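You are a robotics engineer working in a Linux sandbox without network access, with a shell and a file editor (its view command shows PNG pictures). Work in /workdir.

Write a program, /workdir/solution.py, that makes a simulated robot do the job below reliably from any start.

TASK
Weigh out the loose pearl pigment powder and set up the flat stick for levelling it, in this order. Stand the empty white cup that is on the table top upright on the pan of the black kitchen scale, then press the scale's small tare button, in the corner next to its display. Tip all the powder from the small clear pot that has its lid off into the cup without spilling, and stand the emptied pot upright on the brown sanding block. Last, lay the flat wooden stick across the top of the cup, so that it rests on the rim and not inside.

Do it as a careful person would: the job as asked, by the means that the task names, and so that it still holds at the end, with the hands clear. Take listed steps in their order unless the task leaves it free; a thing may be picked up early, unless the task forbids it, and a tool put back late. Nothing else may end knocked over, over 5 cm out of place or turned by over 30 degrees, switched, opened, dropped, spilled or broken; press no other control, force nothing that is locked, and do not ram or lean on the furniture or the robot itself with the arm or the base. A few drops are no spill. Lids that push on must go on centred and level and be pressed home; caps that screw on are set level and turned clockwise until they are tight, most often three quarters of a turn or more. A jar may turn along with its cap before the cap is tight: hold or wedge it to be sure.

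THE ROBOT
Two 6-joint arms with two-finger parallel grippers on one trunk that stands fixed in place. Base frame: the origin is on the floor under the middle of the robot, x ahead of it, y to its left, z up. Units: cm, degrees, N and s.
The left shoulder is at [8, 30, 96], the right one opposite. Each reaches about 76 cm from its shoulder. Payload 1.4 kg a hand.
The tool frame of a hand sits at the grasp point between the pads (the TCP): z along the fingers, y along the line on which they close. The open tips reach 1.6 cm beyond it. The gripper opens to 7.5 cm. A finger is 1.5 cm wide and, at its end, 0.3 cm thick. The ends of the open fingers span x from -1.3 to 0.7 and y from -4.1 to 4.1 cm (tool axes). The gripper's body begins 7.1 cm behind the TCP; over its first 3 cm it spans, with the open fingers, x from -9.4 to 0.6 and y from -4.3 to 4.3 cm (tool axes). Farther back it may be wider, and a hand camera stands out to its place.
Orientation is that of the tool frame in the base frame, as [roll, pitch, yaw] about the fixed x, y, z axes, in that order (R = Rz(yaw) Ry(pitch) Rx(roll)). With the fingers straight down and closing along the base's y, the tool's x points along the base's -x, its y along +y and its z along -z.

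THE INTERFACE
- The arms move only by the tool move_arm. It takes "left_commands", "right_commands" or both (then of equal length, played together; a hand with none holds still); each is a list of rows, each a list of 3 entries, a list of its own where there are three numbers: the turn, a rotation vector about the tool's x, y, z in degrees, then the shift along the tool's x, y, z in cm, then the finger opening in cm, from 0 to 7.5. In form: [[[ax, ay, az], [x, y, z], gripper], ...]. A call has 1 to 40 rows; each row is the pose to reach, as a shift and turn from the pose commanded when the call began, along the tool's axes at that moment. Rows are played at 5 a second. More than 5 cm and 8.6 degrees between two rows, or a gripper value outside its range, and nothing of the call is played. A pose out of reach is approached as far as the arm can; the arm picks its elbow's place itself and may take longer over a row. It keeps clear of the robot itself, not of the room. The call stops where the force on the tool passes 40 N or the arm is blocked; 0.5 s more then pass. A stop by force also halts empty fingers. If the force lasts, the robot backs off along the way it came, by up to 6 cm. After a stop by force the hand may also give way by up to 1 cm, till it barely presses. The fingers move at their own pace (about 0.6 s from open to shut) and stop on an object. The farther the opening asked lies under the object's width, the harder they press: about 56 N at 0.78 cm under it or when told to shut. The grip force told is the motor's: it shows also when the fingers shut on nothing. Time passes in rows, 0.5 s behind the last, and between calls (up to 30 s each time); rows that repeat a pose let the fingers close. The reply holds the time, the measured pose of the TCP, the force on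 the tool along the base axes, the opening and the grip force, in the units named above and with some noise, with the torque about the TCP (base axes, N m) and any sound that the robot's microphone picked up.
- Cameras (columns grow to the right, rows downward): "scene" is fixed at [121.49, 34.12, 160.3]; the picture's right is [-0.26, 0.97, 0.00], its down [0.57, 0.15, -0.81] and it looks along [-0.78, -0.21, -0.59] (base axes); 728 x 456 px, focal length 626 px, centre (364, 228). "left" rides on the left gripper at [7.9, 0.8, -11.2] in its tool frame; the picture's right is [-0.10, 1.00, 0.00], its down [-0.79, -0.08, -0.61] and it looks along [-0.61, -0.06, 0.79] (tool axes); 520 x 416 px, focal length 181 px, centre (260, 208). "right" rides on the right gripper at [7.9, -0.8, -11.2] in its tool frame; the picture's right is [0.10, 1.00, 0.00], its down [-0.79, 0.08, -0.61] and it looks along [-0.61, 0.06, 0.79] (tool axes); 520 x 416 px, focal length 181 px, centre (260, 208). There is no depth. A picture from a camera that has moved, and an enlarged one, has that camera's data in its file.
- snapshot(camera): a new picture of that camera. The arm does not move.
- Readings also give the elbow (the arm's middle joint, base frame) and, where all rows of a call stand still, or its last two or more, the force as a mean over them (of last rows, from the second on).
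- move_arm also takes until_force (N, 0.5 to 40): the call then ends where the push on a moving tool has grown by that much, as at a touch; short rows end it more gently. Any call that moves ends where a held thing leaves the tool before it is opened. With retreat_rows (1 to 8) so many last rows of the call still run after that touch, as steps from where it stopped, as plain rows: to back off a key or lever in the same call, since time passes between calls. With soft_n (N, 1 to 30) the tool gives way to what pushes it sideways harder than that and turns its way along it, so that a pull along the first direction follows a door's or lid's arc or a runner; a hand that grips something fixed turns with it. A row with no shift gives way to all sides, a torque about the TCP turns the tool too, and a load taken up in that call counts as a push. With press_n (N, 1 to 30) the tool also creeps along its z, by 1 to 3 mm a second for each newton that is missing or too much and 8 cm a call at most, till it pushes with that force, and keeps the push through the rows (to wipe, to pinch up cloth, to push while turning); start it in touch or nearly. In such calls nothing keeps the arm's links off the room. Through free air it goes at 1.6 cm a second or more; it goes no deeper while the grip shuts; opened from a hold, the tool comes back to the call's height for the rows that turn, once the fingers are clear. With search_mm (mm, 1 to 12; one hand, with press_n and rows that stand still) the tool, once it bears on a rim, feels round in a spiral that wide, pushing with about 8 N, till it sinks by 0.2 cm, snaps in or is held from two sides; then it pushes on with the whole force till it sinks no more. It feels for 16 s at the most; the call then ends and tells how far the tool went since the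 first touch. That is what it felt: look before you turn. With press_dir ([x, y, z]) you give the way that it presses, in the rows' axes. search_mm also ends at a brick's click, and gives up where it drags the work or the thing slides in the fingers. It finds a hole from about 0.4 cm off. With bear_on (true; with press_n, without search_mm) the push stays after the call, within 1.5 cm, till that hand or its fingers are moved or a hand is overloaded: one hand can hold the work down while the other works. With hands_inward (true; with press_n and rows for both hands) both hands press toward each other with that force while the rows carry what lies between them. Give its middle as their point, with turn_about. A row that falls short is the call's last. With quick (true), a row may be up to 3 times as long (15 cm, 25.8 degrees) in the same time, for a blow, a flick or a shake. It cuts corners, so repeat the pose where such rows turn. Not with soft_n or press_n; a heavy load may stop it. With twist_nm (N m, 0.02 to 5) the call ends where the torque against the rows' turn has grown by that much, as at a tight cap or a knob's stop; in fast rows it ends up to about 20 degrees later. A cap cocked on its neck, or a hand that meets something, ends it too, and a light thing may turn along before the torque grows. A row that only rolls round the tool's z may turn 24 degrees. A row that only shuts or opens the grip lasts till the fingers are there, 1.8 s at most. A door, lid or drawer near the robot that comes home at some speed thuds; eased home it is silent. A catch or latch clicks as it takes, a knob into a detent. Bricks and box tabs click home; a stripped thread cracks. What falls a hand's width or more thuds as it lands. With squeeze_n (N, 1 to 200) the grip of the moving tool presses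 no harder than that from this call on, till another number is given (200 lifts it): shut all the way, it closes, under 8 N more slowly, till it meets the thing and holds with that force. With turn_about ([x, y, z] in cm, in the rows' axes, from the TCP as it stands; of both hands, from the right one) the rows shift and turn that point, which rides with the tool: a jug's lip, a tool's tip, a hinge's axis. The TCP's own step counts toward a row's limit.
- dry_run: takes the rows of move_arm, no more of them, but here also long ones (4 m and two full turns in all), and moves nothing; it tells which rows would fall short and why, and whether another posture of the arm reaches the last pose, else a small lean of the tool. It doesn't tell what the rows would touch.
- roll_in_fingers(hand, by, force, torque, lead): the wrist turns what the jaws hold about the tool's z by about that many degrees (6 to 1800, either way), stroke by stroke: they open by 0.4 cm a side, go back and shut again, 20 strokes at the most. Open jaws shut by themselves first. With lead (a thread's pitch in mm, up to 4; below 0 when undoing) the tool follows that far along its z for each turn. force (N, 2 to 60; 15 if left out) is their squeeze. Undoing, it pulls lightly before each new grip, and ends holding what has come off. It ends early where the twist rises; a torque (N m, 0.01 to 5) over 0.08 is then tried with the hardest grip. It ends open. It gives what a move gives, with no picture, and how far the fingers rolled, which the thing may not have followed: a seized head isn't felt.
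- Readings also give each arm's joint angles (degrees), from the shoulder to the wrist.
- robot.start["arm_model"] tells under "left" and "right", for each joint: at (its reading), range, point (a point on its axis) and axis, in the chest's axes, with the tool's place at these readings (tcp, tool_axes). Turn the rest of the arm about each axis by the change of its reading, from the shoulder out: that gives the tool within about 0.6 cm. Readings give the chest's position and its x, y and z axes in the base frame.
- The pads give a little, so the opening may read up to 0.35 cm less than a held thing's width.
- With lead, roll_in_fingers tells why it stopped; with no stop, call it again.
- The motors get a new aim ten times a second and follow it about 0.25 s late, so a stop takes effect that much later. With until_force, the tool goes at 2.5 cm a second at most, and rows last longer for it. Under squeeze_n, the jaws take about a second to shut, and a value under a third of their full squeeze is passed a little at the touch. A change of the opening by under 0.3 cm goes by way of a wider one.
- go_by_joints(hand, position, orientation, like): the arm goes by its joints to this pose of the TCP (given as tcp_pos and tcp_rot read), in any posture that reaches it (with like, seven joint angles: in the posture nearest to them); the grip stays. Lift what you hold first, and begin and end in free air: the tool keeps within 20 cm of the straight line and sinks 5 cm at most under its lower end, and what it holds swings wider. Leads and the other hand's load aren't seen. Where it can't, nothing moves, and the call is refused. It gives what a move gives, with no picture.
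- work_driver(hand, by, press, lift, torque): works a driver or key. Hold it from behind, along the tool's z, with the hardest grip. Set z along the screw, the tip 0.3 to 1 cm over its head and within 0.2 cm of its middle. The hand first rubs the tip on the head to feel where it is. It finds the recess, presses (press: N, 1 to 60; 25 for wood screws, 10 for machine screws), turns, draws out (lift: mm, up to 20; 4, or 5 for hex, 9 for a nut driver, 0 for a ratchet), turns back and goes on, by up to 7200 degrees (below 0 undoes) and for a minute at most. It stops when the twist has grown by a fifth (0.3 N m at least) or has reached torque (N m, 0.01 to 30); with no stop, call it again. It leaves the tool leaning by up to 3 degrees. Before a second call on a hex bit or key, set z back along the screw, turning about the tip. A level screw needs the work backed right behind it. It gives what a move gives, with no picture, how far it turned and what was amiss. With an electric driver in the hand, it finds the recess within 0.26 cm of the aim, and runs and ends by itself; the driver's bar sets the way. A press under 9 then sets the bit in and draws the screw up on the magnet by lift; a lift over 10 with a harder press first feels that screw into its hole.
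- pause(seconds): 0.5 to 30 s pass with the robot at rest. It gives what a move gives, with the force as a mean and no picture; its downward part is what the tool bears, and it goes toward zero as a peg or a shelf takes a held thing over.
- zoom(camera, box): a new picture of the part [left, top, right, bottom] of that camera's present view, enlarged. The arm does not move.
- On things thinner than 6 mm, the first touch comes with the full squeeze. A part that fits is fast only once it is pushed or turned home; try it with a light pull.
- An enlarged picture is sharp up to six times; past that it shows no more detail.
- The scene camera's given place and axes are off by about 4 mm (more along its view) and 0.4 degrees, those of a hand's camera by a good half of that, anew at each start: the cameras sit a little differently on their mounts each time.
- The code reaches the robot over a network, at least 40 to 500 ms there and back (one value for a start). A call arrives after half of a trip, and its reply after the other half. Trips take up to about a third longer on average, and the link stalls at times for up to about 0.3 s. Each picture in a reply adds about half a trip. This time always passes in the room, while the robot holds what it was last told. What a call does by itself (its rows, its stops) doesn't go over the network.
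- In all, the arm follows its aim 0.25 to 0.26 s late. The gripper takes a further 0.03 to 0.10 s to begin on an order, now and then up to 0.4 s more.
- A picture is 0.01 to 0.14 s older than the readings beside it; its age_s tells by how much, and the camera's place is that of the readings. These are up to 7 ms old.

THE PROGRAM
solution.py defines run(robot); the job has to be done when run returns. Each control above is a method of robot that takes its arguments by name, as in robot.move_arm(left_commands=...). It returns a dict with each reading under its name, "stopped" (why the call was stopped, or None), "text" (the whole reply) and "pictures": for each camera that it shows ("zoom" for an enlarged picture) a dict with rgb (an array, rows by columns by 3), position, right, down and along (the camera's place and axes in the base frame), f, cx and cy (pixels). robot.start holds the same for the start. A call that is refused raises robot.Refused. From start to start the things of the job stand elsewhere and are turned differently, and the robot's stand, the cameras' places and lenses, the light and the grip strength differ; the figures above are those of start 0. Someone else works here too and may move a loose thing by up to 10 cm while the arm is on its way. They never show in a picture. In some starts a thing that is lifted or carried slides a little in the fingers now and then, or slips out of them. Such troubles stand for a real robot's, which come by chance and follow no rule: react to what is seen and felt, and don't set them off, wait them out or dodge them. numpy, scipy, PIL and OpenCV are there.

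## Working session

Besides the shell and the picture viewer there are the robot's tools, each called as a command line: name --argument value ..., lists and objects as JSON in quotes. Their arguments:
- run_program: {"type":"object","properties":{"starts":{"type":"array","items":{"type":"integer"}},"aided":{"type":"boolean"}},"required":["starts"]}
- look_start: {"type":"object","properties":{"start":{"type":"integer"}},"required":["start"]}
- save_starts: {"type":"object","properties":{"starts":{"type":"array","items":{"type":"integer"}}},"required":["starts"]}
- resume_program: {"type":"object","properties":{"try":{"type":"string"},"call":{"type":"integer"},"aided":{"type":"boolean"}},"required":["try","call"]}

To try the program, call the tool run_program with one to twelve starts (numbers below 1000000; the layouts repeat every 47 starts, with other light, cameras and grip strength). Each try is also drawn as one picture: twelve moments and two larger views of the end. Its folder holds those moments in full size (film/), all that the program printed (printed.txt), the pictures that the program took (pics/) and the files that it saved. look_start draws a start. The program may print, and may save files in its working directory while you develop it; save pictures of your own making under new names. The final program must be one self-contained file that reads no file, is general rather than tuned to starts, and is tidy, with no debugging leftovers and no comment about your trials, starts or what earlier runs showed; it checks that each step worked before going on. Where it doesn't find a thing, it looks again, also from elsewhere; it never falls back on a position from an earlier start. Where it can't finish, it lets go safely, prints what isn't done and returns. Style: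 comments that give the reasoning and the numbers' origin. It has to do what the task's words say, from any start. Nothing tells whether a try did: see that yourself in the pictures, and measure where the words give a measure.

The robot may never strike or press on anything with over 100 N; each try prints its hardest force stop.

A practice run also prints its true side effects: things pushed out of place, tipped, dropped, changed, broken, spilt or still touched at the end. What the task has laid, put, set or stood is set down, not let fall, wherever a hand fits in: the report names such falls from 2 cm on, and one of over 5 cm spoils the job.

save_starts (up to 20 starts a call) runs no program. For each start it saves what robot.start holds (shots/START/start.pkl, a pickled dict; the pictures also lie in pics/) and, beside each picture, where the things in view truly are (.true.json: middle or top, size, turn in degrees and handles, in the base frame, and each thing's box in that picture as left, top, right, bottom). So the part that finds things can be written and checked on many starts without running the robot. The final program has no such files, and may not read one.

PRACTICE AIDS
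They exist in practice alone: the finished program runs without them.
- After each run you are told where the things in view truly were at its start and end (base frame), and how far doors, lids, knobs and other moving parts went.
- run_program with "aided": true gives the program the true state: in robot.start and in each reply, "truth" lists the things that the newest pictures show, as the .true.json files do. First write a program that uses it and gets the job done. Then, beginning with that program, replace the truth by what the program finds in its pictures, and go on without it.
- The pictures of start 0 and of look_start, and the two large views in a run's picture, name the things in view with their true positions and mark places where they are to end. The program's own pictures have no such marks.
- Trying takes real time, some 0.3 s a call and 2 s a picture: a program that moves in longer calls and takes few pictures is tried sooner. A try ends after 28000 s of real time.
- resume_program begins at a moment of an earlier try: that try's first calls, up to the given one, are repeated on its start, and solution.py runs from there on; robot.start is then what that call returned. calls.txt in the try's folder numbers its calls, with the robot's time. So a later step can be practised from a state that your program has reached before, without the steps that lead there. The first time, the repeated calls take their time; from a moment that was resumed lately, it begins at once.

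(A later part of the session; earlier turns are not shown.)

```bash
cd /workdir && sed -n 801,1200p solution.py
```

```text
        edges, paints = looks(kind, eyes)
        ends = apply(frames, edges.reshape(edges.shape[:-3] + (-1, 3)))
        pixels, seen = view.sees((ends[:, 0::2] + ends[:, 1::2]) / 2)
        along = view.project(ends)[0] @ (1, 1j)
        along = (along[:, 1::2] - along[:, 0::2]) ** 2
        blur = 2 ** int(np.clip(round(np.log2(coarse * per_cm)), 0, 3))
        field = cv2.remap(view.edges(blur), pixels, None, cv2.INTER_LINEAR)
        terms = [((field[..., 0] * along.real + field[..., 1] * along.imag) / (abs(along) + 1e-9), seen)]
        for name, share, points in paints if colours else []:
            pixels, seen = view.sees(apply(frames, points))
            paint = cv2.remap(view.paint(name, per_cm), pixels, None, cv2.INTER_LINEAR)
            terms.append((share * (paint - (share > 0)), seen))
        # A flat top tells nothing from under 9 degrees above it, and counts in full from 17 degrees on. The
        # pot's ring, 0.3 cm wide, melts away in a hand's picture as it shrinks from 2 pixels to 1.5.
        weight = 1.0 if kind in ROUND else np.clip((eyes[:, 2] - SIZES[kind][2]) / distance / 0.15 - 1, 0, 1)
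        if kind == "pot" and view.arm:
            weight = np.clip(2 * (0.3 * view.lens[0, 0] / distance - 1.5), 0, 1)
        sums = sums + weight * np.array([(value * seen).mean(1) for value, seen in terms])
        counts = counts + weight * np.array([seen.mean(1) for _, seen in terms])
    # A scrap of outline fits anywhere, so the score fades where less than half of one is in sight.
    score = (sums / np.maximum(counts, 0.05)).sum(0) * np.minimum(1, counts[0] / 0.5)
    return score - 0.3 * np.clip(1 - counts[0] / 0.25, 0, 1), counts[0]


def refine(kind, frame, views, spread):
    """The best pose near this one; `spread` is the doubt about its turn and place, along the base's axes.

    Each round scatters poses about the best eighth of the round before, and looks more sharply as they close in.
    """
    random, mean, sigma = np.random.default_rng(0), np.zeros(6), np.ones(6)
    spread = np.array(spread, float)
    reach = spread * np.r_[[np.radians(max(SIZES[kind]))] * 3, 1, 1, 1]

    def moved(by):
        return pose(turn(by[..., :3]) @ frame[:3, :3], frame[:3, 3] + by[..., 3:])

    for _ in range(9):
        samples = (mean + sigma * random.normal(size=(40 * np.count_nonzero(spread), 6))) * (spread > 0)
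        scores = likeness(kind, moved(samples * spread), views, 0.5 * (sigma * reach).max())[0]
        best = samples[np.argsort(0.003 * (samples ** 2).sum(1) - scores)[:len(samples) // 8]]
        mean, sigma = best.mean(0), 0.25 * sigma + 0.75 * best.std(0)
    return Thing(kind, moved(mean * spread), likeness(kind, moved(mean * spread)[None], views)[0][0])


def free_places(kind, feet, others, lying):
    """Of these places on the bench, those with room for such a thing, raised to what it would rest on."""
    for other in sorted(others, key=lambda thing: thing.top[2]):
        outside = other.distance(feet * (1, 1, 0) + (other.top[2] - 0.05) * UP)
        if other.kind in RESTS_ON.get(kind, ()) and not (lying and other.kind == "tin"):
            feet[outside < 0, 2] = other.top[2]
        if other.kind != "stick" and kind not in RESTS_ON.get(other.kind, ()):
            apart = (feet[:, 2] >= other.top[2]) | (feet[:, 2] + SIZES[kind][2] < other.foot[2])
            feet = feet[apart | (outside > SIZES[kind][1] - 1)]
    return feet


def search(kind, centre, radius, views, others, front, lying=False):
    """The likeliest pose of a thing within `radius` of a place; None if there is no room for it."""
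    # Steps of place and turn that move an outline by less than the width of its finest part, and the turns to
    # try: up to a right angle either way, as the scale's display faces the robot and the rest are symmetric.
    step, turn_step, span = {"scale": (1.2, 8, 88), "block": (1.0, 15, 90), "stick": (0.7, 4, 90),
                             "pot": (0.42, 15, 180) if lying else (0.3, 0, 0)}.get(kind, (0.5, 0, 0))
    feet = grid(*[np.arange(-radius, radius + step, step)] * 2, [0])
    feet = feet[np.linalg.norm(feet, axis=1) <= radius] + (*centre[:2], BENCH)
    feet = free_places(kind, feet[(feet[:, 0] > front) & (feet[:, 0] < FAR)], others, lying)
    if kind == "stick":  # it has many turns to try, so leave out the places that do not look like wood
        sights = [(view.paint("warm", 1), *view.sees(feet[None])) for view in views]
        warm = [seen & (cv2.remap(paint, pixels, None, cv2.INTER_LINEAR) > 0.1) for paint, pixels, seen in sights]
        feet = feet[(np.any(warm, 0) | ~np.any([seen for _, _, seen in sights], 0) & (radius < 20))[0]]
    if not len(feet):
        return None
    stances = pose(about(2, np.arange(-span, span + 1, turn_step or 1)))
    if lying:
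        stances = stances @ pose(about(1, LYING), (-SIZES[kind][2] / 2, 0, SIZES[kind][0]))
    batches = np.array_split(feet, len(feet) * len(stances) // 1500 + 1)
    scores = np.concatenate([likeness(kind, shifted(stances, part[:, None]).reshape(-1, 4, 4), views, 0.35 * step)[0]
                             for part in batches]).reshape(len(feet), -1)
    frames, favour = shifted(stances[scores.argmax(1)], feet), RAISED * (feet[:, 2] > BENCH + 8)
    scores, found = scores.max(1) + favour, []
    for _ in range(6):  # the best of the coarse scores need not be the best of the sharp ones
        k = scores.argmax()
        found.append((refine(kind, frames[k], views, [0, 0, turn_step / 2, step / 2, step / 2, 0]), favour[k]))
        apart = (feet - feet[k]) @ frames[k, :3, :3] / (SIZES[kind][0] / SIZES[kind][1], 1, 1)
        scores[np.linalg.norm(apart, axis=1) < 3 * step] = -np.inf
    return max(found, key=lambda pair: pair[0].score + pair[1])[0]


def search_held(kind, expected, tool, views):
    """The likeliest pose of a held thing, which may have slid along the pads and swivelled between them."""
    # The cup and the stick are pinched at one end and can hang askew; the pot is held across its middle.
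    turn_step, spread = {"cup": (4, [3, 3, 0, 0.4, 0.4, 0.4]), "pot": (7.5, [1.5, 1.5, 0, 0.2, 0.2, 0.2]),
                         "stick": (2, [1, 1, 2, 0.5, 0.5, 0.1])}[kind]
    near = refine(kind, expected, views, spread)
    along = np.arange(-3.5, 3.6, 0.5)  # any farther, and it would be out of the pads
    slides = grid(along, [0], along, np.arange(-32, 33, turn_step))
    frames = tool @ pose(about(1, slides[:, 3]), slides[:, :3]) @ np.linalg.inv(tool) @ expected
    between = Thing(kind, np.eye(4)).distance(apply(np.linalg.inv(frames) @ tool, [(0, 0, 0)])[:, 0]) < 1.0
    scores, shown = likeness(kind, frames, views, 0.3)
    scores = scores * np.sqrt(shown) - 0.02 * np.linalg.norm(slides[:, :3], axis=1) - 0.003 * abs(slides[:, 3])
    best = np.argsort(np.where(between, -scores, np.inf))[:3]
    far = max((refine(kind, frames[k], views, spread) for k in best), key=lambda thing: thing.score)
    # A slide must fit clearly better; all the more for the pot, whose ring the black fingers can mimic.
    return far if far.score > near.score + (0.25 if kind == "pot" else 0.08) else near


class Eyes:
    """Takes the pictures and keeps `things`, the last seen pose of everything on the bench, by name."""

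    def __init__(self, robot, arms):
        self.robot, self.arms, self.things = robot, arms, {}
        self.cal = Calibration(arms)
        self.size = np.array(robot.start["pictures"]["scene"]["rgb"].shape[1::-1] * 2)  # width, height, twice

    def others(self, name=None):
        return [thing for key, thing in self.things.items() if key != name]

    def zoom(self, box):
        return self.robot.zoom(camera="scene", box=[float(b) for b in box])["pictures"]["zoom"]

    def scene_view(self, picture):
        return View(picture, lambda given: given @ self.cal.scene, self.arms)

    def whole(self):
        """All of the scene at twice the camera's resolution, which the spots and the pot's ring need."""
        plain = self.robot.snapshot(camera="scene")["pictures"]["scene"]
        tiles = [self.zoom(self.size * [i, j, i + 1, j + 1] / 2) for j in (0, 1) for i in (0, 1)]
        return self.scene_view(mosaic(plain, tiles))

    def close_up(self, point, radius):
        whole = self.scene_view(self.robot.start["pictures"]["scene"])
        pixel, depth = whole.project(point)
        half = radius * whole.lens[0, 0] / depth
        pixel = pixel.clip(0, self.size[:2])
        return self.scene_view(self.zoom(np.clip(np.r_[pixel - half, pixel + half], 0, self.size)))

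    def hand_view(self, arm, learn=True):
        """With `learn`, the picture also goes into the calibration, once there are three to fit."""
        picture, q = self.robot.snapshot(camera=arm.side)["pictures"][arm.side], arm.q

        def correct(given):
            return arm.true_pose(q) @ np.linalg.inv(arm.forward(q)) @ given @ arm.mount

        view = View(picture, correct, self.arms, arm)
        self.veil([view])
        if learn and self.cal.add(arm, view) and self.cal.count(arm) >= 3:
            self.cal.solve()
            view = View(picture, correct, self.arms, arm)
        return view

    def views(self, point, arm=None, learn=True, radius=16):
        """The hand's picture and the scene round a point. 16 cm take in a thing that was moved by 10."""
        return ([self.hand_view(arm, learn)] if arm else []) + [self.close_up(point, radius)]

    def veil(self, views, name=None):
        """Mark what the arms, and all things but the named one, hide in these views."""
        for view in views:
            view.cover(self.others(name))

    def chart(self, view):
        self.veil([view])
        self.cal.map = BenchMap(view)

    def seek(self, name, views, centre=(55, 0), radius=75, least=0.0, fallen=False):
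        """Search these views, by default over all that the arms reach; True if the thing is there.

        `least` is asked of its score times the share of it that is in sight.
        """
        kind, old = name.split()[0], self.things.get(name)
        self.veil(views, name)
        found = [search(kind, centre, radius, views, self.others(name), self.cal.map.front, lying)
                 for lying in ([False, True] if fallen and kind == "pot" else [False])]
        found = [thing for thing in found if thing and thing.score > ENOUGH[kind]
                 and thing.score * min(1, likeness(kind, thing.frame[None], views)[1][0]) > least]
        if found:
            best = max(found, key=lambda thing: thing.score - 0.05 * thing.lies)  # it has more ways to fit by luck
            self.things[name] = best.turned_like(old) if old else best
        return bool(found)

    def confirmed(self, name, views):
        """Whether one of the hands' views shows the thing too. To one camera, a piece of clutter can look like it."""
        thing = self.things[name]
        for view in sorted(views, key=lambda view: np.linalg.norm(view.eye - thing.top)):
            self.veil([view], name)
            score, shown = likeness(thing.kind, thing.frame[None], [view], 0.3)
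            view.maps.clear()  # they are large, and there are many views
            if score * shown > 0.15:
                return True
        return False

    def fit_near(self, old, views):
        """(The thing fitted near a pose, how much higher than believed the hand must stand for that fit).

        Things stand at known heights, so they show the few millimetres that the calibration leaves open.
        """
        hand, believed, fits = views[0], views[0].frame, []
        spread = [0, 0, 4 if old.lies else 0 if old.kind in ROUND else 1.5, 0.3, 0.3, 0]
        for rise in np.linspace(-0.66, 0.66, 7) if hand.arm else [0.0]:
            hand.frame = shifted(believed, rise * UP)
            fits.append((refine(old.kind, old.frame, views, spread), rise))
        hand.frame = believed
        return max(fits, key=lambda fit: fit[0].score - 0.2 * fit[1] ** 2)

    def look(self, name, views):
        """Look where a thing was, and round it as far as it may have been moved (10 cm, plus 2).

        True: seen; None: its place is hidden; False: gone.
        """
        old, believed = self.things[name], views[0].frame
        self.veil(views, name)
        thing, rise = self.fit_near(old, views)
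        far = search(old.kind, old.foot, 12, views, self.others(name), self.cal.map.front, old.lies)
        if far:
            far, far_rise = self.fit_near(far.turned_like(old), views)
            if far.score > max(min(SURE, ENOUGH[old.kind] + 0.1), thing.score + 0.08):  # clearly the better fit
                thing, rise = far, far_rise
        views[0].frame = shifted(believed, rise * UP)
        # The hand's shadow can spoil the colours, so a good outline will do too; but the pot has too little of one.
        (outline,), (shown,) = likeness(old.kind, thing.frame[None], views, colours=False)
        if thing.score < ENOUGH[old.kind] and (outline < 0.3 or old.kind == "pot"):
            views[0].frame = believed
            return None if shown < 0.45 else False
        self.things[name] = thing
        if views[0].arm:
            views[0].arm.rise += rise
        return True

    def in_hand(self, name, expected, tool, views):
        """The pose of a held thing; None if it does not show between the fingers."""
        self.veil(views, name)
        thing = search_held(name, expected, tool, views)
        return thing if thing.score > ENOUGH[name] else None


# ---------------------------------------------------------------------------------------------------- planning
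# Plans are ranked by a cost, in which 1 is a small drawback, 10 a near miss and infinity a refusal.


def clearance(points, radii, things, weight=1.0):
    """The least distance, for each set of balls, to the things and the bench."""
    least = np.minimum(points[..., 2] - BENCH, FAR - points[..., 0])
    for thing in things:
        least = np.minimum(least, thing.distance(points))
    return ((least - radii) * weight).min(-1)


def cost_of(arm, ways, gap, things, want=2.0, need=0.4):
    """The cost of each way (..., m, 4, 4) of the tool, by its room in the reach and to the things.

    The calibrated hand is good to about 0.4 cm, so that much room is needed; room beyond `want` is no gain.
    The fingertips have to go near things and are placed by sight, so they get by with under half of it.
    """
    flat = ways.reshape(-1, 4, 4)
    ease, clear = arm.ease(flat), np.full(len(flat), -9.0)
    if (ease > 0).any():
        points, radii = arm.balls(flat[ease > 0], gap)
        clear[ease > 0] = clearance(points, radii, things, weight=np.where(radii < 0.5, 2.2, 1))
    ease, clear = (a.reshape(ways.shape[:-2]).min(-1) for a in (ease, clear))
    cost = 3 * np.clip(1 - ease, 0, 1) ** 2 + 10 * np.clip((want - clear) / (want - need), 0, 1) ** 2
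    return np.where((ease > 0.1) & (clear > need), cost, np.inf)


def cheapest(plans, complaint):
    """The best of these (cost, ...) without its cost."""
    plans = [plan for plan in plans if np.isfinite(plan[0])]
    if not plans:
        raise Trouble(complaint)
    best = min(plans, key=lambda plan: plan[0])
    return best[1:]


def thinned(arm, joints):
    """Drop the joint steps that move the tool by under 1.5 cm, as each would take a row's time."""
    frames, keep, last = arm.forward(joints), [], arm.forward(arm.q)
    for k, frame in enumerate(frames):
        if len(line(last, frame, 1.5)) > 1 or k == len(frames) - 1:
            keep.append(k)
            last = frame
    return joints[keep]


def route(arm, goal, things):
    """Joint readings that take the empty hand to a pose: directly if that is clear, else by two waypoints.

    A moving arm trails and cuts corners, so it keeps 3.5 cm off things, except where it begins or ends nearer.
    """
    start, end = arm.q, arm.readings_for(goal)
    random = np.random.default_rng(0)
    thirds, t = np.linspace(start, end, 4), np.linspace(0, 1, 13)[1:, None]
    ends = clearance(*arm.balls(arm.true_pose(np.array([start, end])), arm.grip), things)
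    options = []
    for spread in (0, 8, 16, 30):  # degrees by which the waypoints may stray
        keys = np.repeat(thirds[None], 120 if spread else 1, 0)
        vias = (keys[:, 1:3] + spread * random.normal(size=(len(keys), 2, 6))).clip(arm.low + 4, arm.high - 4)
        vias[..., 2] = vias[..., 2].clip(min(50, start[2], end[2]))  # no needless stretching of the elbow
        keys[:, 1:3] = vias
        ways = (keys[:, :-1, None] + t * np.diff(keys, axis=1)[:, :, None]).reshape(len(keys), -1, 6)
        frames = arm.true_pose(ways.reshape(-1, 6))
        clear = clearance(*arm.balls(frames, arm.grip), things).reshape(len(keys), -1)
        apart = cdist(frames[:, :3, 3], [arm.now[:3, 3], goal[:3, 3]])
        wanted = (ends + 0.15 * apart).min(1).clip(max=3.5).reshape(len(keys), -1)
        lack = (wanted - clear).clip(0).max(1)
        cost = 100 * lack + np.linalg.norm(np.diff(keys, axis=1), axis=2).sum(1) / 3
        options += zip(cost, lack, clear.min(1), ways)
        _, lack, least, way = min(options, key=lambda option: option[0])
        if lack < 0.3:
            break
    if least < min(0.8, ends.min() - 0.2):
        raise Trouble("there is no clear way for the %s arm" % arm.side)
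    # Ease into the end and wait there, so that the arm is still for the picture that follows.
    return np.vstack([thinned(arm, way[:-2]), way[-3] + np.outer([0.4, 0.7, 0.9, 1, 1, 1], way[-1] - way[-3])])


class Grip:
    """One manner of holding a thing, in its variants.

    `ways` are tool poses in the thing's frame, from the hold back to a stand-off; `cost` ranks them. `opening`
    is that of the approach, and `held` the span of finger gaps that mean the thing is between the pads. Squeezes
    of 20 and 25 N hold a few grams very firmly and spare the thin plastic.
    """

    def __init__(self, use):
        back = np.array([0, 1.5, 3, 4.5])[:, None]
        if use == "cup":
            # At 8.8 cm it is wider than the hand opens, so its wall is pinched just under the rim, with the
            # fingers rolled to the wall's slope. A steep hand is best, but only a flat one reaches far. The
            # fingertip's square corner dips in so far that the rim cuts it in a chord of 4.2 cm, centred on the
            # pinch, as a longer chord tilts the cup. But it dips 1.4 cm at least, since a stretched arm's height
            # is 0.5 cm in doubt, and it goes no more than 0.8 cm past the cup's middle, or 0 if reach is short.
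            side, pitch, past = grid([-1, 1], np.arange(30, 83, 2.5), [0.8, 0]).T
            axes = about(0, -side * 6) @ pointing(0 * pitch, pitch)
            ahead, deep, _ = 2.1 * heading(180 - 2 * pitch).T
            corner = np.c_[np.minimum(ahead, past), side * 3.95, 9.5 - deep.clip(1.4)]
            holds, away = pose(axes, corner - axes @ (0.7, 0, 1.6)), back * (-0.4, 0, 1)
            self.cost, self.opening, self.squeeze, self.held = pitch / 4 - 3 * past, 3.0, 20, (0.1, 1.8)
        elif use == "pour":
            # Level and low on the pot: a roll of the wrist then tips it, and the fingers are far from its mouth.
            pitch = np.array([90.0, 82, 75])
            holds = pose(pointing(0 * pitch, pitch), (-0.4, 0, 1.8))
            away = np.array([(0, 0, 0), (-2, 0, 0.5), (-4, 0, 1.5), (-6, 0, 3)])
            self.cost, self.opening, self.squeeze, self.held = 0 * pitch, 7.5, 25, (4.3, 6.0)
        elif use == "pot":
            # Slanting, since the camera under a level hand would hit the bench beside the low block.
            pitch = np.arange(30, 66, 2.5)
            holds, away = pose(pointing(0 * pitch, pitch), (-0.5, 0, 2.3)), back * (-0.7, 0, 1)
            self.cost, self.opening, self.squeeze, self.held = abs(pitch - 50) / 10, 7.5, 25, (4.3, 6.0)
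        elif use == "pot on its side":
            # Across the body of a fallen pot, from any slant that lets the hand stand it up afterwards.
            pitch = np.arange(-60, 111, 10.0)
            axes = pointing(0 * pitch, pitch)
            holds, away = pose(axes, 2.0 * UP - 0.3 * axes[:, :, 2]), -1.2 * back * axes[:, None, :, 2]
            self.cost, self.opening, self.squeeze, self.held = abs(pitch - 60) / 60, 7.0, 25, (4.3, 6.0)
        elif use == "pot by its rim":
            # For a pot that stands too close to something for the open hand: the fingertips pinch its neck.
            side, pitch = grid([-1, 1], np.arange(20, 66, 5)).T
            axes = pointing(0 * pitch, pitch)
            holds = pose(axes, np.outer(side, (0, 2.35, 0)) + (0.2, 0, 3.2) - axes @ (0.7, 0, 1.6))
            away = back * (-0.4, 0, 1)
            self.cost, self.opening, self.squeeze, self.held = pitch / 10, 2.0, 20, (0.05, 1.2)
        else:
            # The stick, by its flats, near an end: that stands out over the tin, and later over the cup's rim.
            # It is too thin to show in the finger gap, so only the pictures tell whether it is held.
            yaw, roll = grid(np.arange(-90, 91, 15), [-90, 90]).T
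            holds = pose(pointing(yaw, 90 + 0 * yaw, roll), (-8.3, 0, 0.3))
            away = np.array([0, -1.5, -3.5, -5.5])[:, None] * heading(yaw)[:, None] + np.outer([0, 0, 0.3, 2], UP)
            self.cost, self.opening, self.squeeze, self.held = abs(yaw) / 90, 3.0, 20, (-1, 0.6)
        self.ways = shifted(holds[:, None], away)

    def holds(self, gap):
        return self.held[0] < gap < self.held[1]


def level_under(thing, things):
    """The height of the bench, or of what stands on it, below a thing."""
    return max([BENCH] + [t.top[2] for t in things if t.distance(thing.foot * (1, 1, 0) + t.top[2] * UP) < 1])


def drawn_in(arm, frame):
    """The pose, moved towards the arm's base if it is within 1.2 cm of the full stretch, where a hand hardly rises."""
    return shifted(frame, -max(0, 1.2 - arm.true_angles(frame)[1]) * heading(bearing(frame[:3, 3] - arm.base)))


def plan_carry(arm, thing, grip, hold, goal, things):
    """(Cost, tool poses) that lift a held thing and swing it round the arm's base to above `goal`.

    A low way is preferred, so long as the thing keeps 1.3 cm off the others even if it sags 2.2 cm in the grip.
    """
    plans = [(np.inf, None)]
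    a, b, gap = thing.frame @ hold, goal @ hold, np.mean(grip.held)
    need = min(0.4, clearance(*arm.balls(a, gap), things) - 0.2)  # a hand in a tight spot must be let out of it
    n = int(np.linalg.norm((b - a)[:3, 3]) / 1.5 + np.linalg.norm(turn_of(np.linalg.inv(a) @ b)) / 6) + 2
    for rise in (1.8, 3.5, 5.5, 8, 11, 15):
        level = max(level_under(thing, things), goal[2, 3]) + rise
        tops = [drawn_in(arm, shifted(a, (level - thing.foot[2]) * UP)), shifted(b, (level - goal[2, 3]) * UP)]
        swings = [bearing(top[:3, 3] - arm.base) for top in tops]
        if thing.lies:  # it is righted on the way up
            tops[0][:3, :3] = about(2, swings[0] - swings[1]) @ b[:3, :3]
        unswung = [pose(about(2, -swing)) @ shifted(top, -arm.base) for top, swing in zip(tops, swings)]
        over = pose(about(2, np.linspace(*swings, n + 1)[1:]), arm.base) @ blend(*unswung, n)
        way = np.concatenate([line(a, tops[0]), over, line(tops[1], shifted(b, 1.5 * UP))])
        cost = cost_of(arm, way[None], gap, things, need=need)[0]
```

```bash
cd /workdir && sed -n 1201,1500p solution.py
```

```text
        if np.isfinite(cost):
            clear, sagged = (clearance(apply(poses @ np.linalg.inv(hold), thing.solid(1.5)), 0, things)
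                             for poses in (way, shifted(over, -2.2 * UP)))
            wanted = np.minimum(1.3, 0.4 * cdist(way[:, :3, 3], [a[:3, 3], b[:3, 3]]).min(1))
            cost += rise / 2 + 20 * (wanted - clear).clip(0).max() + 3 * max(0, 1.3 - sagged.min())
            plans.append((cost if clear.min() > -0.2 else np.inf, np.concatenate([line(a, tops[0]), over])))
    return min(plans, key=lambda plan: plan[0])


def plan_put(arm, thing, grip, way, spot, things):
    """(Cost, carry, tool poses from the release back) to stand a held thing on a spot, turned as suits the arm."""
    turns = np.arange(-180, 180, 10)
    goals = pose(about(2, thing.yaw + turns), spot)
    puts = goals[:, None] @ way
    costs = cost_of(arm, puts, grip.opening, things) + abs(turns) / 90
    plans = [(np.inf, None, None)]
    for k in np.argsort(costs)[:min(4, np.isfinite(costs).sum())]:
        cost, carry = plan_carry(arm, thing, grip, way[0], goals[k], things)
        plans.append((costs[k] + cost, carry, puts[k]))
    return min(plans, key=lambda plan: plan[0])


def plan_take(arms, thing, uses, things, then):
    """(Arm, the thing as turned for the grip, grip, way) for the first of these uses that works.

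    `then` gives the cost of what is to follow. The nearer arm and a hand that points away from it are preferred.
    """
    frames = thing.frame @ pose(about(2, np.arange(-180, 180, 10 if thing.kind in ROUND else 180)))
    plans = []
    for grip in map(Grip, uses):
        picks = frames[:, None, None] @ grip.ways
        for arm in arms:
            reach = thing.foot - arm.base
            costs = cost_of(arm, picks, grip.opening, things) + grip.cost + np.linalg.norm(reach) / 15
            costs += abs(wrap(bearing(picks[..., 0, :3, 2]) - bearing(reach))) / 90
            for j, way in enumerate(grip.ways):
                i = costs[:, j].argmin()
                if np.isfinite(costs[i, j]):
                    turned = Thing(thing.kind, frames[i])
                    plans.append((costs[i, j] + then(arm, turned, grip, way), arm, turned, grip, way))
        if any(np.isfinite(plan[0]) for plan in plans):
            break
    return cheapest(plans, "no arm can both take the %s and bring it where it is to go" % thing.kind)


def plan_press(arms, button, things):
    """(Arm, tool poses from the touch upward) that set the shut fingertips steeply on the button."""
    plans = []
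    for arm in arms:
        aside, pitch = grid(np.arange(-90, 91, 10), np.arange(0, 46, 5)).T
        axes = pointing(bearing(button - arm.base) + aside, pitch)
        touches = pose(axes, button - axes @ (0.2, 0, 1.6))
        ways = shifted(touches[:, None], np.outer([0, 1, 2.5, 4], UP))
        cost = cost_of(arm, ways, 0.0, things, want=1.7, need=1.0) + abs(pitch - 10) / 10 + abs(aside) / 60
        plans.append((cost.min(), arm, ways[cost.argmin()]))
    return cheapest(plans, "no arm can reach the tare button")


def tipped(cup, tilt, side, yaw, height):
    """(Poses of the pot tilted towards `side`, the lowest points of its lip), these `height` over the cup's rim."""
    mouth, tall = 2.45, SIZES["pot"][2]
    axes = about(2, yaw) @ turn(tilt[..., None] * heading(side + 90))
    lip = (axes @ (mouth * heading(side) + tall * UP)[..., None])[..., 0]
    # Powder leaves with some way on it, so the lip is 0.7 cm short of the cup's middle while it flows; upside
    # down, the whole mouth is centred. Until the pot lies level, its foot too has to be over the rim.
    short = np.interp(tilt, [110, 180], [0.7, mouth])
    height = np.maximum(height, 1.8 + tall * np.cos(np.radians(tilt)))
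    spout = cup.top + height[..., None] * UP - short[..., None] * heading(yaw + side)
    return pose(axes, spout - lip), spout


def pour_costs(arm, hold, cup, things, cells):
    """For each (tilt, side, yaw) of the pot: (the cost, the lip's best height), low but with the hand clear."""
    cost, heights = np.full(len(cells), np.inf), np.zeros(len(cells))
    for height in (2.0, 3.0, 4.0, 5.0, 6.5):
        todo = np.flatnonzero(cost > 0.25 * height)
        pots, spouts = tipped(cup, *cells[todo].T, height)
        ease = arm.ease(pots @ hold)
        todo, pots, spouts, ease = (a[ease > 0.3] for a in (todo, pots, spouts, ease))
        if not len(todo):
            continue
        points, radii = arm.balls(pots @ hold, 5.4)
        clear = clearance(points, radii, things)
        # From a tilt of 70 degrees on powder may fall, and no part of the hand may be under the lip.
        offset = points - spouts[:, None]
        stream = np.hypot(np.hypot(offset[..., 0], offset[..., 1]), 3 * offset[..., 2].clip(0)) - radii
        stream = np.where(cells[todo, 0] >= 70, stream.min(1), np.inf)
        here = 0.25 * height + np.clip(1 - ease, 0, 1) + sum(2 * np.clip(2 - a, 0, 2) ** 2 for a in (clear, stream))
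        better = (here < cost[todo]) & (clear >= 1) & (stream >= 1)
        cost[todo[better]], heights[todo[better]] = here[better], height
    return cost, heights


def plan_pour(arm, hold, cup, things):
    """(Cost, tool poses 10 degrees apart) from upright beside the cup to as near upside down as the arm can.

    The pot may tilt to any side and turn about the upright meanwhile; the smoothest chain of poses is taken.
    """
    tilts = np.arange(0, 171, 10.0)
    cells = grid(tilts, np.arange(-75, 76, 7.5), np.arange(-120, 121, 10.0) + bearing(cup.foot - arm.base))
    cost, heights = pour_costs(arm, hold, cup, things, cells)
    poses = tipped(cup, *cells.T, heights)[0] @ hold
    joints = arm.inverse(poses)[0].reshape(len(tilts), -1, 6)
    cost, poses = cost.reshape(len(tilts), -1), poses.reshape(len(tilts), -1, 4, 4)
    turns = cells[:cost.shape[1], 1:]
    jump = cdist(turns, turns, "chebyshev") > 20
    totals, came = [cost[0]], []
    for k in range(1, len(tilts)):
        options = np.where(jump, np.inf, totals[-1][:, None] + cdist(joints[k - 1], joints[k], "sqeuclidean") / 400)
        totals.append(cost[k] + options.min(0))
        came.append(options.argmin(0))
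    worth = [total.min() - 0.7 * tilt for total, tilt in zip(totals, tilts)]  # tilt outweighs all but a near miss
    last = int(np.argmin(worth))
    if tilts[last] < 130 or np.isinf(worth[last]):  # the wall must slope by 40 degrees for powder to slide off
        return np.inf, None
    chain = [totals[last].argmin()]
    for options in came[:last][::-1]:
        chain.append(options[chain[-1]])
    return worth[last], poses[np.arange(last + 1), chain[::-1]]


# ----------------------------------------------------------------------------------------------------- the job

USES = {"cup": ["cup"], "pot": ["pot", "pot on its side", "pot by its rim"], "stick": ["stick"]}
PARK = np.array([75.0, -25, 95, 70, 90, 0])  # folded and swung outward: off the bench and out of the scene's way
# Hand poses as (swing, distance, height over the bench, least pitch, yaw, roll), twice as high as the tins. Those
# for the calibration differ in every joint, so that the joints' errors can be told apart, and two are as flat as
# the hand is at work. Those for a search look behind the things from three sides.
CALIBRATING = [(0, 36, 23, 10, 0, 0), (-12, 44, 23, 10, -30, -70), (-10, 60, 23, 10, 0, -85), (-10, 64, 26, 75, 0, -90),
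               (-8, 38, 23, 10, -35, 20), (10, 38, 23, 10, 35, -20), (12, 44, 23, 10, 30, 70), (0, 60, 23, 10, 0, 85),
               (0, 58, 26, 75, 0, 90)]
SEARCHING = [(0, 36, 23, 10, 0, 0), (0, 58, 23, 10, 0, 0), (25, 48, 23, 10, 0, 0)]


def regripped(way, hold):
    """The same way back from another hold on the thing."""
    return shifted(hold, (way - way[0])[:, :3, 3])


def slid(old, new, by=1.2):
    """Whether a hold has changed by more than a thing settles, or seems to, as the fingers shut on it."""
    change = np.linalg.inv(old[0]) @ new[0]
    return np.linalg.norm(change[:3, 3]) > by or np.linalg.norm(turn_of(change)) > 15


def cup_on_pan(cup, scale, within=3.0):
    """Its foot, 2.9 cm in radius, is wholly on the pan and clear of the display up to 5 cm off the middle."""
    return np.linalg.norm(cup.foot - scale.at(PAN)) < within


def upside_down_over(pot, cup):
    return pot.frame[2, 2] < np.cos(np.radians(125)) and np.linalg.norm((pot.top - cup.top)[:2]) < 2.5


def pot_on(pot, stand):
    """Upright, with its middle well inside the stand's edges. The block is hardly wider than the pot."""
    room = (stand.size[0] - 3, stand.size[1] - 1.9, 0.5)
    return not pot.lies and (abs((pot.foot - stand.top) @ stand.frame[:3, :3]) < room).all()


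def stick_on_rim(stick, cup):
    """Level at the rim's height and so near the middle that both ends stand well out over the rim."""
    return (abs((cup.top - stick.foot) @ stick.frame[:3, :3]) < (2.5, 1.5, 0.5)).all()


class Job:
    def __init__(self, robot):
        self.arms = [Arm(robot, side) for side in ("left", "right")]
        self.eyes = Eyes(robot, self.arms)
        self.things, self.others = self.eyes.things, self.eyes.others
        # What is held, by which arm and how: `way` as last seen, `first_way` as gripped; `home` is where it stood.
        self.name = self.arm = self.grip = self.way = self.first_way = self.home = None
        self.faint = set()  # things that are known to be in place although they show poorly from close by
        self.tipped = self.emptied = False

    # Moving the empty hands. One arm works at a time and the other is parked, so they cannot meet.

    def parked(self, arm):
        return PARK * [arm.out * arm.axes[0, 2], 1, 1, 1, 1, 1]

    def move(self, arm, goal):
        arm.rise = 0.0
        if not play({arm: route(arm, goal, self.others())}):
            raise Trouble("the %s arm was stopped on its way" % arm.side)

    def park(self, arms):
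        for arm in arms:
            if abs(arm.q - self.parked(arm)).max() > 10:
                self.move(arm, arm.true_pose(self.parked(arm)))

    def travel(self, arm, goal):
        self.park([other for other in self.arms if other is not arm])
        self.move(arm, goal)

    def wake(self):
        """Before anything is known: lift the hands well over the bench's edge, fold the arms, swing them out."""
        play({arm: arm.readings_for(line(arm.now, shifted(arm.now, max(0.0, BENCH + 11 - arm.now[2, 3]) * UP), 2.5))
              for arm in self.arms})
        folded = {arm: np.r_[arm.q[0], PARK[1:]] for arm in self.arms}
        play({arm: thinned(arm, np.r_[np.linspace(arm.q, q, 30), np.linspace(q, self.parked(arm), 30)])
              for arm, q in folded.items()})

    # Looking.

    def overhead(self, arm, places):
        """Hand pictures from these places, each with the hand pointing down as far as it may and can."""
        middle = 0.8 * bearing(self.things["scale"].foot - arm.base) if "scale" in self.things else -20 * arm.out
        views = []
        for swing, distance, height, least, yaw, roll in places:
            goals = [arm.polar(middle + swing, distance, BENCH + height, pitch, yaw, roll)
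                     for pitch in range(least, 90, 5)]
            for goal in [goal for goal in goals if arm.ease(goal) > 1.2][:1]:
                self.travel(arm, goal)
                views.append(self.eyes.hand_view(arm))
        return views

    def prepare(self):
        """Find the things, calibrate both arms, and check the things with the corrected cameras."""
        self.wake()
        whole = self.eyes.whole()
        self.eyes.chart(whole)
        names = "tin 1", "tin 2", "cup", "scale", "stick", "block", "lid", "pot"  # what hides or carries comes first
        for name in names:
            self.eyes.seek(name, [whole])
        self.eyes.chart(whole)  # once more, now without the things
        views = []
        for arm in self.arms:
            views += self.overhead(arm, CALIBRATING)
            if self.eyes.cal.count(arm) < 3:
                raise Trouble("the %s hand's pictures cannot be matched to the bench" % arm.side)
        self.park(self.arms)
        for view in views + [whole]:
            view.frame = view.correct(view.given)
        for name, thing in list(self.things.items()):
            self.eyes.seek(name, [whole], thing.foot, 3)
            if not self.eyes.confirmed(name, views):
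                del self.things[name]
        for name in names:
            if name not in self.things and name != "lid" and not self.eyes.seek(name, views[::3] + [whole]):
                if name.startswith("tin"):
                    self.hunt(name)
                else:
                    self.find(name)

    def hunt(self, name):
        """Search the whole bench with the scene camera, then with both hands' cameras as well; True if found."""
        views = [self.eyes.whole()]
        if self.eyes.seek(name, views, least=SURE, fallen=self.emptied):  # one view is too little to call a spill
            return True
        for arm in self.arms:
            views += self.overhead(arm, [(arm.out * swing, *rest) for swing, *rest in SEARCHING])
        self.park(self.arms)
        return self.eyes.seek(name, views, least=SURE / 3, fallen=True)  # a chance fit does not hold in all views

    def find(self, name):
        """With the arms out of the way, look where the thing was, and then everywhere."""
        self.park(self.arms)
        if name in self.things and self.eyes.look(name, self.eyes.views(self.things[name].top)):
            return
        if not self.hunt(name):
            raise Trouble("the %s is nowhere to be seen" % name)

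    def see(self, name, arm=None):
        if not self.eyes.look(name, self.eyes.views(self.things[name].top, arm, learn=False)):
            self.find(name)
        return self.things[name]

    def still_there(self, name, views):
        """True: a thing is so near its old place that the plan holds; False: it is elsewhere; None: missing."""
        old = self.things[name]
        if self.eyes.look(name, views) is False and name not in self.faint:
            return None
        return bool(self.things[name].shift_from(old) < 1.5)

    def find_missing(self, name):
        """If a thing that did not show from close by has not moved, only the close view was poor."""
        old = self.things[name]
        self.find(name)
        if self.things[name].shift_from(old) < 1:
            self.faint.add(name)

    # Taking, carrying and setting down.

    def take(self, name, uses, then):
        """Pick a thing up. It is looked at from the stand-off, and again with the fingers round it."""
        for _ in range(7):
            arm, self.things[name], grip, way = plan_take(self.arms, self.things[name], uses, self.others(name), then)
            if abs(arm.gap - grip.opening) > 0.3:
                arm.fingers(grip.opening, 2)
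            self.travel(arm, self.things[name].frame @ way[-1])
            there = self.still_there(name, self.eyes.views(self.things[name].top, arm))
            if there:
                arm.go(*(self.things[name].frame @ way[:0:-1]))
                arm.go(self.things[name].frame @ way[0], step=0.5, within=0.2)
                there = self.still_there(name, self.eyes.views(self.things[name].top, arm, learn=False))
                if there and arm.settle(self.things[name].frame @ way[0], 0.35) and self.lift(arm, name, grip, way):
                    self.faint.discard(name)
                    return
                self.withdraw(arm, grip, way)
                self.see(name, arm)
```

```bash
cd /workdir && sed -n 1501,1790p solution.py
```

```text
            elif there is None:
                self.find_missing(name)
        raise Trouble("the %s could not be picked up" % name)

    def lift(self, arm, name, grip, way):
        """Shut the fingers and lift by 2.5 cm; True if the thing came along as it was gripped, else set it back."""
        thing = self.things[name]
        arm.fingers(0, 5, grip.squeeze, 3)
        if not grip.holds(arm.gap):
            return False
        self.arm, self.name, self.grip = arm, name, grip
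        stands = [t.top for t in self.others(name) if t.kind == "tin" and t.distance(thing.foot) < 0.5]
        self.home = stands[0] if stands else np.r_[thing.foot[:2], level_under(thing, self.others(name))]
        self.way = self.first_way = regripped(way, np.linalg.inv(thing.frame) @ arm.now)
        self.carry(line(arm.now, drawn_in(arm, shifted(arm.now, 2.5 * UP)), 0.6))
        views = self.eyes.views(thing.top, arm, learn=False)
        in_hand = self.feel(views)
        stayed = likeness(thing.kind, thing.frame[None], views)[0][0] > max(ENOUGH[thing.kind], in_hand)
        if not stayed and not slid(self.first_way, self.way, 2.2 if name == "cup" else 1.2):  # a pinch draws the rim in
            return True
        self.name, self.things[name] = None, thing
        arm.go(thing.frame @ (way if stayed else self.way)[0], step=0.6)
        return False

    def feel(self, views):
        """Update the pose of the held thing and the hold on it; returns how well it shows."""
        expected = Thing(self.name, self.arm.now @ np.linalg.inv(self.way[0]), -1)
        thing = self.eyes.in_hand(self.name, expected.frame, self.arm.now, views) or expected
        self.things[self.name] = thing
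        self.way = regripped(self.way, np.linalg.inv(thing.frame) @ self.arm.now)
        return thing.score

    def carry(self, poses):
        done = self.arm.follow(poses)
        self.things[self.name] = Thing(self.name, self.arm.now @ np.linalg.inv(self.way[0]))
        if "left the tool" in self.arm.reply["text"] or not self.grip.holds(self.arm.gap):
            raise Lost()
        if not done:
            raise Hindered()

    def arrived(self, target):
        """Look at the goal of a carry and at the held thing; True if the goal is where it was thought to be."""
        views = self.eyes.views((self.things[target].top + self.things[self.name].top) / 2, self.arm, radius=18)
        there = target == self.name or self.still_there(target, views)
        if there is None:
            raise Hindered(target)
        self.feel(views)
        return there

    def withdraw(self, arm, grip, way):
        """Open gently and go back the way the hand came to a thing."""
        if arm.grip != grip.opening:
            arm.fingers(grip.opening, 2, steps=4)
        arm.go(*(arm.now @ np.linalg.inv(way[0]) @ way[1:]), step=0.8)

    def plan_release(self, spot):
        """(Carry, tool poses from the release back, the thing as it will stand).

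        If it has swivelled so that the hand cannot set it down level, it is set down at the slant that the hand
        had when it took it, if need be from a little higher, but always from under 2 cm.
        """
        unswivelled = regripped(self.first_way, pose(self.first_way[0, :3, :3], self.way[0, :3, 3]))
        for way, rise in ((self.way, 0), (unswivelled, 0), (unswivelled, 0.7), (unswivelled, 1.4)):
            thing = Thing(self.name, self.arm.now @ np.linalg.inv(way[0]))
            _, carry, release = plan_put(self.arm, thing, self.grip, way, spot + rise * UP, self.others(self.name))
            if carry is not None:
                return carry, release, Thing(self.name, pose((release[0] @ np.linalg.inv(way[0]))[:3, :3], spot))
        raise Hindered()

    def put(self, spot, target):
        """Stand the held thing on `spot()`, a place that moves with the thing named `target`."""
        arm, name = self.arm, self.name
        for _ in range(4):
            self.carry(self.plan_release(spot())[0])
            if self.arrived(target):
                break
        else:
            raise Hindered()
        carry, release, thing = self.plan_release(spot())
        # Aim 2 mm high: to let a thing down by that much is gentler than to press it on its stand.
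        goal, above = (shifted(release[0], height * UP) for height in (0.2, 1.4))
        if np.linalg.norm(turn_of(np.linalg.inv(goal) @ arm.now)) > 15:
            self.carry(carry)
        self.carry(line(arm.now, above))
        arm.settle(above, 0.4)
        arm.go(goal, step=0.35, within=0.3)
        self.name, self.things[name] = None, thing
        self.withdraw(arm, self.grip, release)

    def put_back(self):
        """Stand the held thing where it stood or, if that is out of reach with this hold, a little nearer."""
        inward = -heading(bearing(self.home - self.arm.base))
        for nearer in (0, 1.5, 3 if self.home[2] < BENCH + 1 else 0):
            try:
                return self.put(lambda: self.home + nearer * inward, self.name)
            except Hindered:
                pass
        raise Trouble("the %s cannot be put back" % self.name)

    def recover(self):
        """After a thing has slipped out: open, draw back and find it again."""
        name, self.name = self.name, None
        self.withdraw(self.arm, self.grip, self.way)
        del self.things[name]
        self.find(name)
        if self.things[name].lies and not self.emptied:
            raise Trouble("the pot slipped out of the fingers and fell over with the powder in it")

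    def attempt(self, step, complaint):
        """Repeat a step that takes a thing and stands it down, until it reports that it has worked."""
        for _ in range(5):
            try:
                try:
                    if step():
                        return
                except Hindered as missing:
                    self.put_back()
                    for name in missing.args:
                        self.find_missing(name)
            except Lost:
                self.recover()
        raise Trouble(complaint)

    def bring(self, name, target, point, done):
        """Move a thing to a point of another one, until a look at it shows `done(thing, target)`."""
        def spot():
            return self.things[target].at(point)

        def then(arm, thing, grip, way):
            return plan_put(arm, thing, grip, way, spot(), self.others(name))[0]

        def step():
            if target == "block" and self.things[name].lies:
                self.raise_pot()
            self.take(name, USES[name], then)
            self.put(spot, target)
            return done(self.see(name, self.arm), self.things[target])

        self.attempt(step, "the %s does not stay on the %s" % (name, target))

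    def raise_pot(self):
        """Stand a pot that is down on the bench on a free tin, where a level hand has room for its camera."""
        tins = [name for name, thing in self.things.items()
                if thing.kind == "tin" and thing.distance(self.things["stick"].foot) > 2]
        if not tins:
            raise Trouble("there is nothing high to stand the pot on")
        self.bring("pot", tins[0], SIZES["tin"][2] * UP, pot_on)

    # The steps.

    def place_cup(self):
        self.bring("cup", "scale", PAN, lambda cup, scale: cup_on_pan(cup, scale, 2.0))

    def restore_cup(self):
        """Stand the cup on the pan again if it or the scale has been moved; True if that was needed."""
        cup = self.things["cup"]
        if cup_on_pan(cup, self.things["scale"]) or cup_on_pan(cup, self.see("scale")):
            return False
        self.place_cup()
        return True

    def tare(self):
        """Press until the button clicks. It travels 2 mm; the rest of the depth makes the soft arm bear on it."""
        for depth in (0.6, 0.8, 1.0, 1.2, 1.2):
            self.restore_cup()
            button = self.things["scale"].at(BUTTON)
            arm, way = plan_press(self.arms, button, self.others("scale"))
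            if arm.grip:
                arm.fingers(0, 4, 10)
            self.travel(arm, way[-1])
            views = self.eyes.views(self.things["scale"].top, arm)
            there = {name: self.still_there(name, views) for name in ("scale", "cup")}
            for name in there:
                if there[name] is None:
                    self.find_missing(name)
            if not all(there.values()):
                continue
            way = shifted(way, self.things["scale"].at(BUTTON) - button)
            arm.go(way[1], step=0.8, within=0.2)
            arm.go(shifted(way[0], -depth * UP), step=0.3)
            heard = arm.reply["text"]
            arm.go(way[-1])
            if "click" in heard + arm.reply["text"]:
                return
        raise Trouble("the tare button gave no click")

    def plan_tipping(self, arm, pot, grip, way):
        """(Cost, carry to the cup, poses of the pour)."""
        cost, poses = plan_pour(arm, way[0], self.things["cup"], self.others("pot"))
        if poses is None:
            return cost, None, None
        beside_cup = shifted(poses[0] @ np.linalg.inv(way[0]), -1.8 * UP)  # a carry ends 1.8 cm or more over its goal
        more, carry = plan_carry(arm, pot, grip, way[0], beside_cup, self.others("pot"))
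        return cost + more, carry, poses

    def ready_to_tip(self):
        """(Carry, poses of the pour) for the pot as it is held now. A changed hold is renewed, not poured with."""
        _, carry, poses = self.plan_tipping(self.arm, self.things["pot"], self.grip, self.way)
        if carry is None or slid(self.first_way, self.way) or not cup_on_pan(self.things["cup"], self.things["scale"]):
            raise Hindered()
        return carry, poses

    def tip(self):
        """Take the pot, turn it upside down over the cup and stand it back; True if it is empty."""
        if self.restore_cup() and not self.tipped:
            self.tare()
        if self.things["pot"].foot[2] < BENCH + 8:
            self.raise_pot()
        self.take("pot", ["pour"], lambda *plan: self.plan_tipping(*plan)[0])
        for _ in range(4):
            self.carry(self.ready_to_tip()[0])
            if self.arrived("cup"):
                break
        else:
            raise Hindered()
        poses = self.ready_to_tip()[1]
        self.tipped = True
        # From 70 degrees on at a third of the pace, so that the powder trickles; then rock out what clings.
        slowly = [blend(a, b, 3) for a, b in zip(poses[7:], poses[8:])]
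        self.carry(np.concatenate([line(self.arm.now, poses[0]), poses[1:8]] + slowly))
        self.carry(poses[[-2, -3, -2, -1, -1] * 2])
        self.emptied, before = upside_down_over(self.things["pot"], self.things["cup"]), self.way
        self.carry(poses[::-1])
        # The pot was where the readings put it only if it still sits in the fingers as it did.
        self.arrived("pot")
        self.emptied = self.emptied and not slid(before, self.way)
        self.put_back()
        self.see("pot", self.arm)
        return self.emptied

    def pour(self):
        self.attempt(lambda: self.emptied or self.tip(), "the pot could not be emptied")

    def place_pot(self):
        self.bring("pot", "block", SIZES["block"][2] * UP, pot_on)

    def place_stick(self):
        self.restore_cup()
        self.bring("stick", "cup", SIZES["cup"][2] * UP, stick_on_rim)

    def finish(self):
        """With the hands clear, look at everything once more and put right what has not held."""
        for _ in range(3):
            self.park(self.arms)
            scale, cup, block, pot, stick = (self.see(name) for name in ("scale", "cup", "block", "pot", "stick"))
            if not pot_on(pot, block):
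                self.place_pot()
            elif not stick_on_rim(stick, cup):
                self.place_stick()
            elif cup_on_pan(cup, scale, 4.0):
                return
        raise Trouble("the things do not stay as they were set")

    def give_up(self):
        """Set down whatever is held, where it came from or else right below, and clear the hands."""
        try:
            if self.name:
                self.put_back()
        except Trouble:
            thing = self.things[self.name]
            height = apply(thing.frame, thing.solid())[:, 2].min() - level_under(thing, self.others(self.name))
            self.arm.go(shifted(self.arm.now, (0.2 - height) * UP), step=0.5)
            self.withdraw(self.arm, self.grip, self.way)
        except Lost:
            self.withdraw(self.arm, self.grip, self.way)
        self.park(self.arms)


def run(robot):
    job = Job(robot)
    steps = [("finding the things", job.prepare),
             ("standing the cup on the scale", job.place_cup),
             ("pressing tare", job.tare),
             ("tipping the powder into the cup", job.pour),
             ("standing the pot on the block", job.place_pot),
             ("laying the stick across the cup", job.place_stick),
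             ("the last check", job.finish)]
    for k, (_, step) in enumerate(steps):
        try:
            step()
        except (Trouble, robot.Refused) as reason:
            print("Stopped: %s. Not done: %s." % (reason, ", ".join(what for what, _ in steps[k:])))
            try:
                job.give_up()
            except (Trouble, robot.Refused) as reason:
                print("The hands could not be cleared: %s." % reason)
            return
    print("Done: the powder is in the tared cup, the pot is on the block and the stick lies across the rim.")
```

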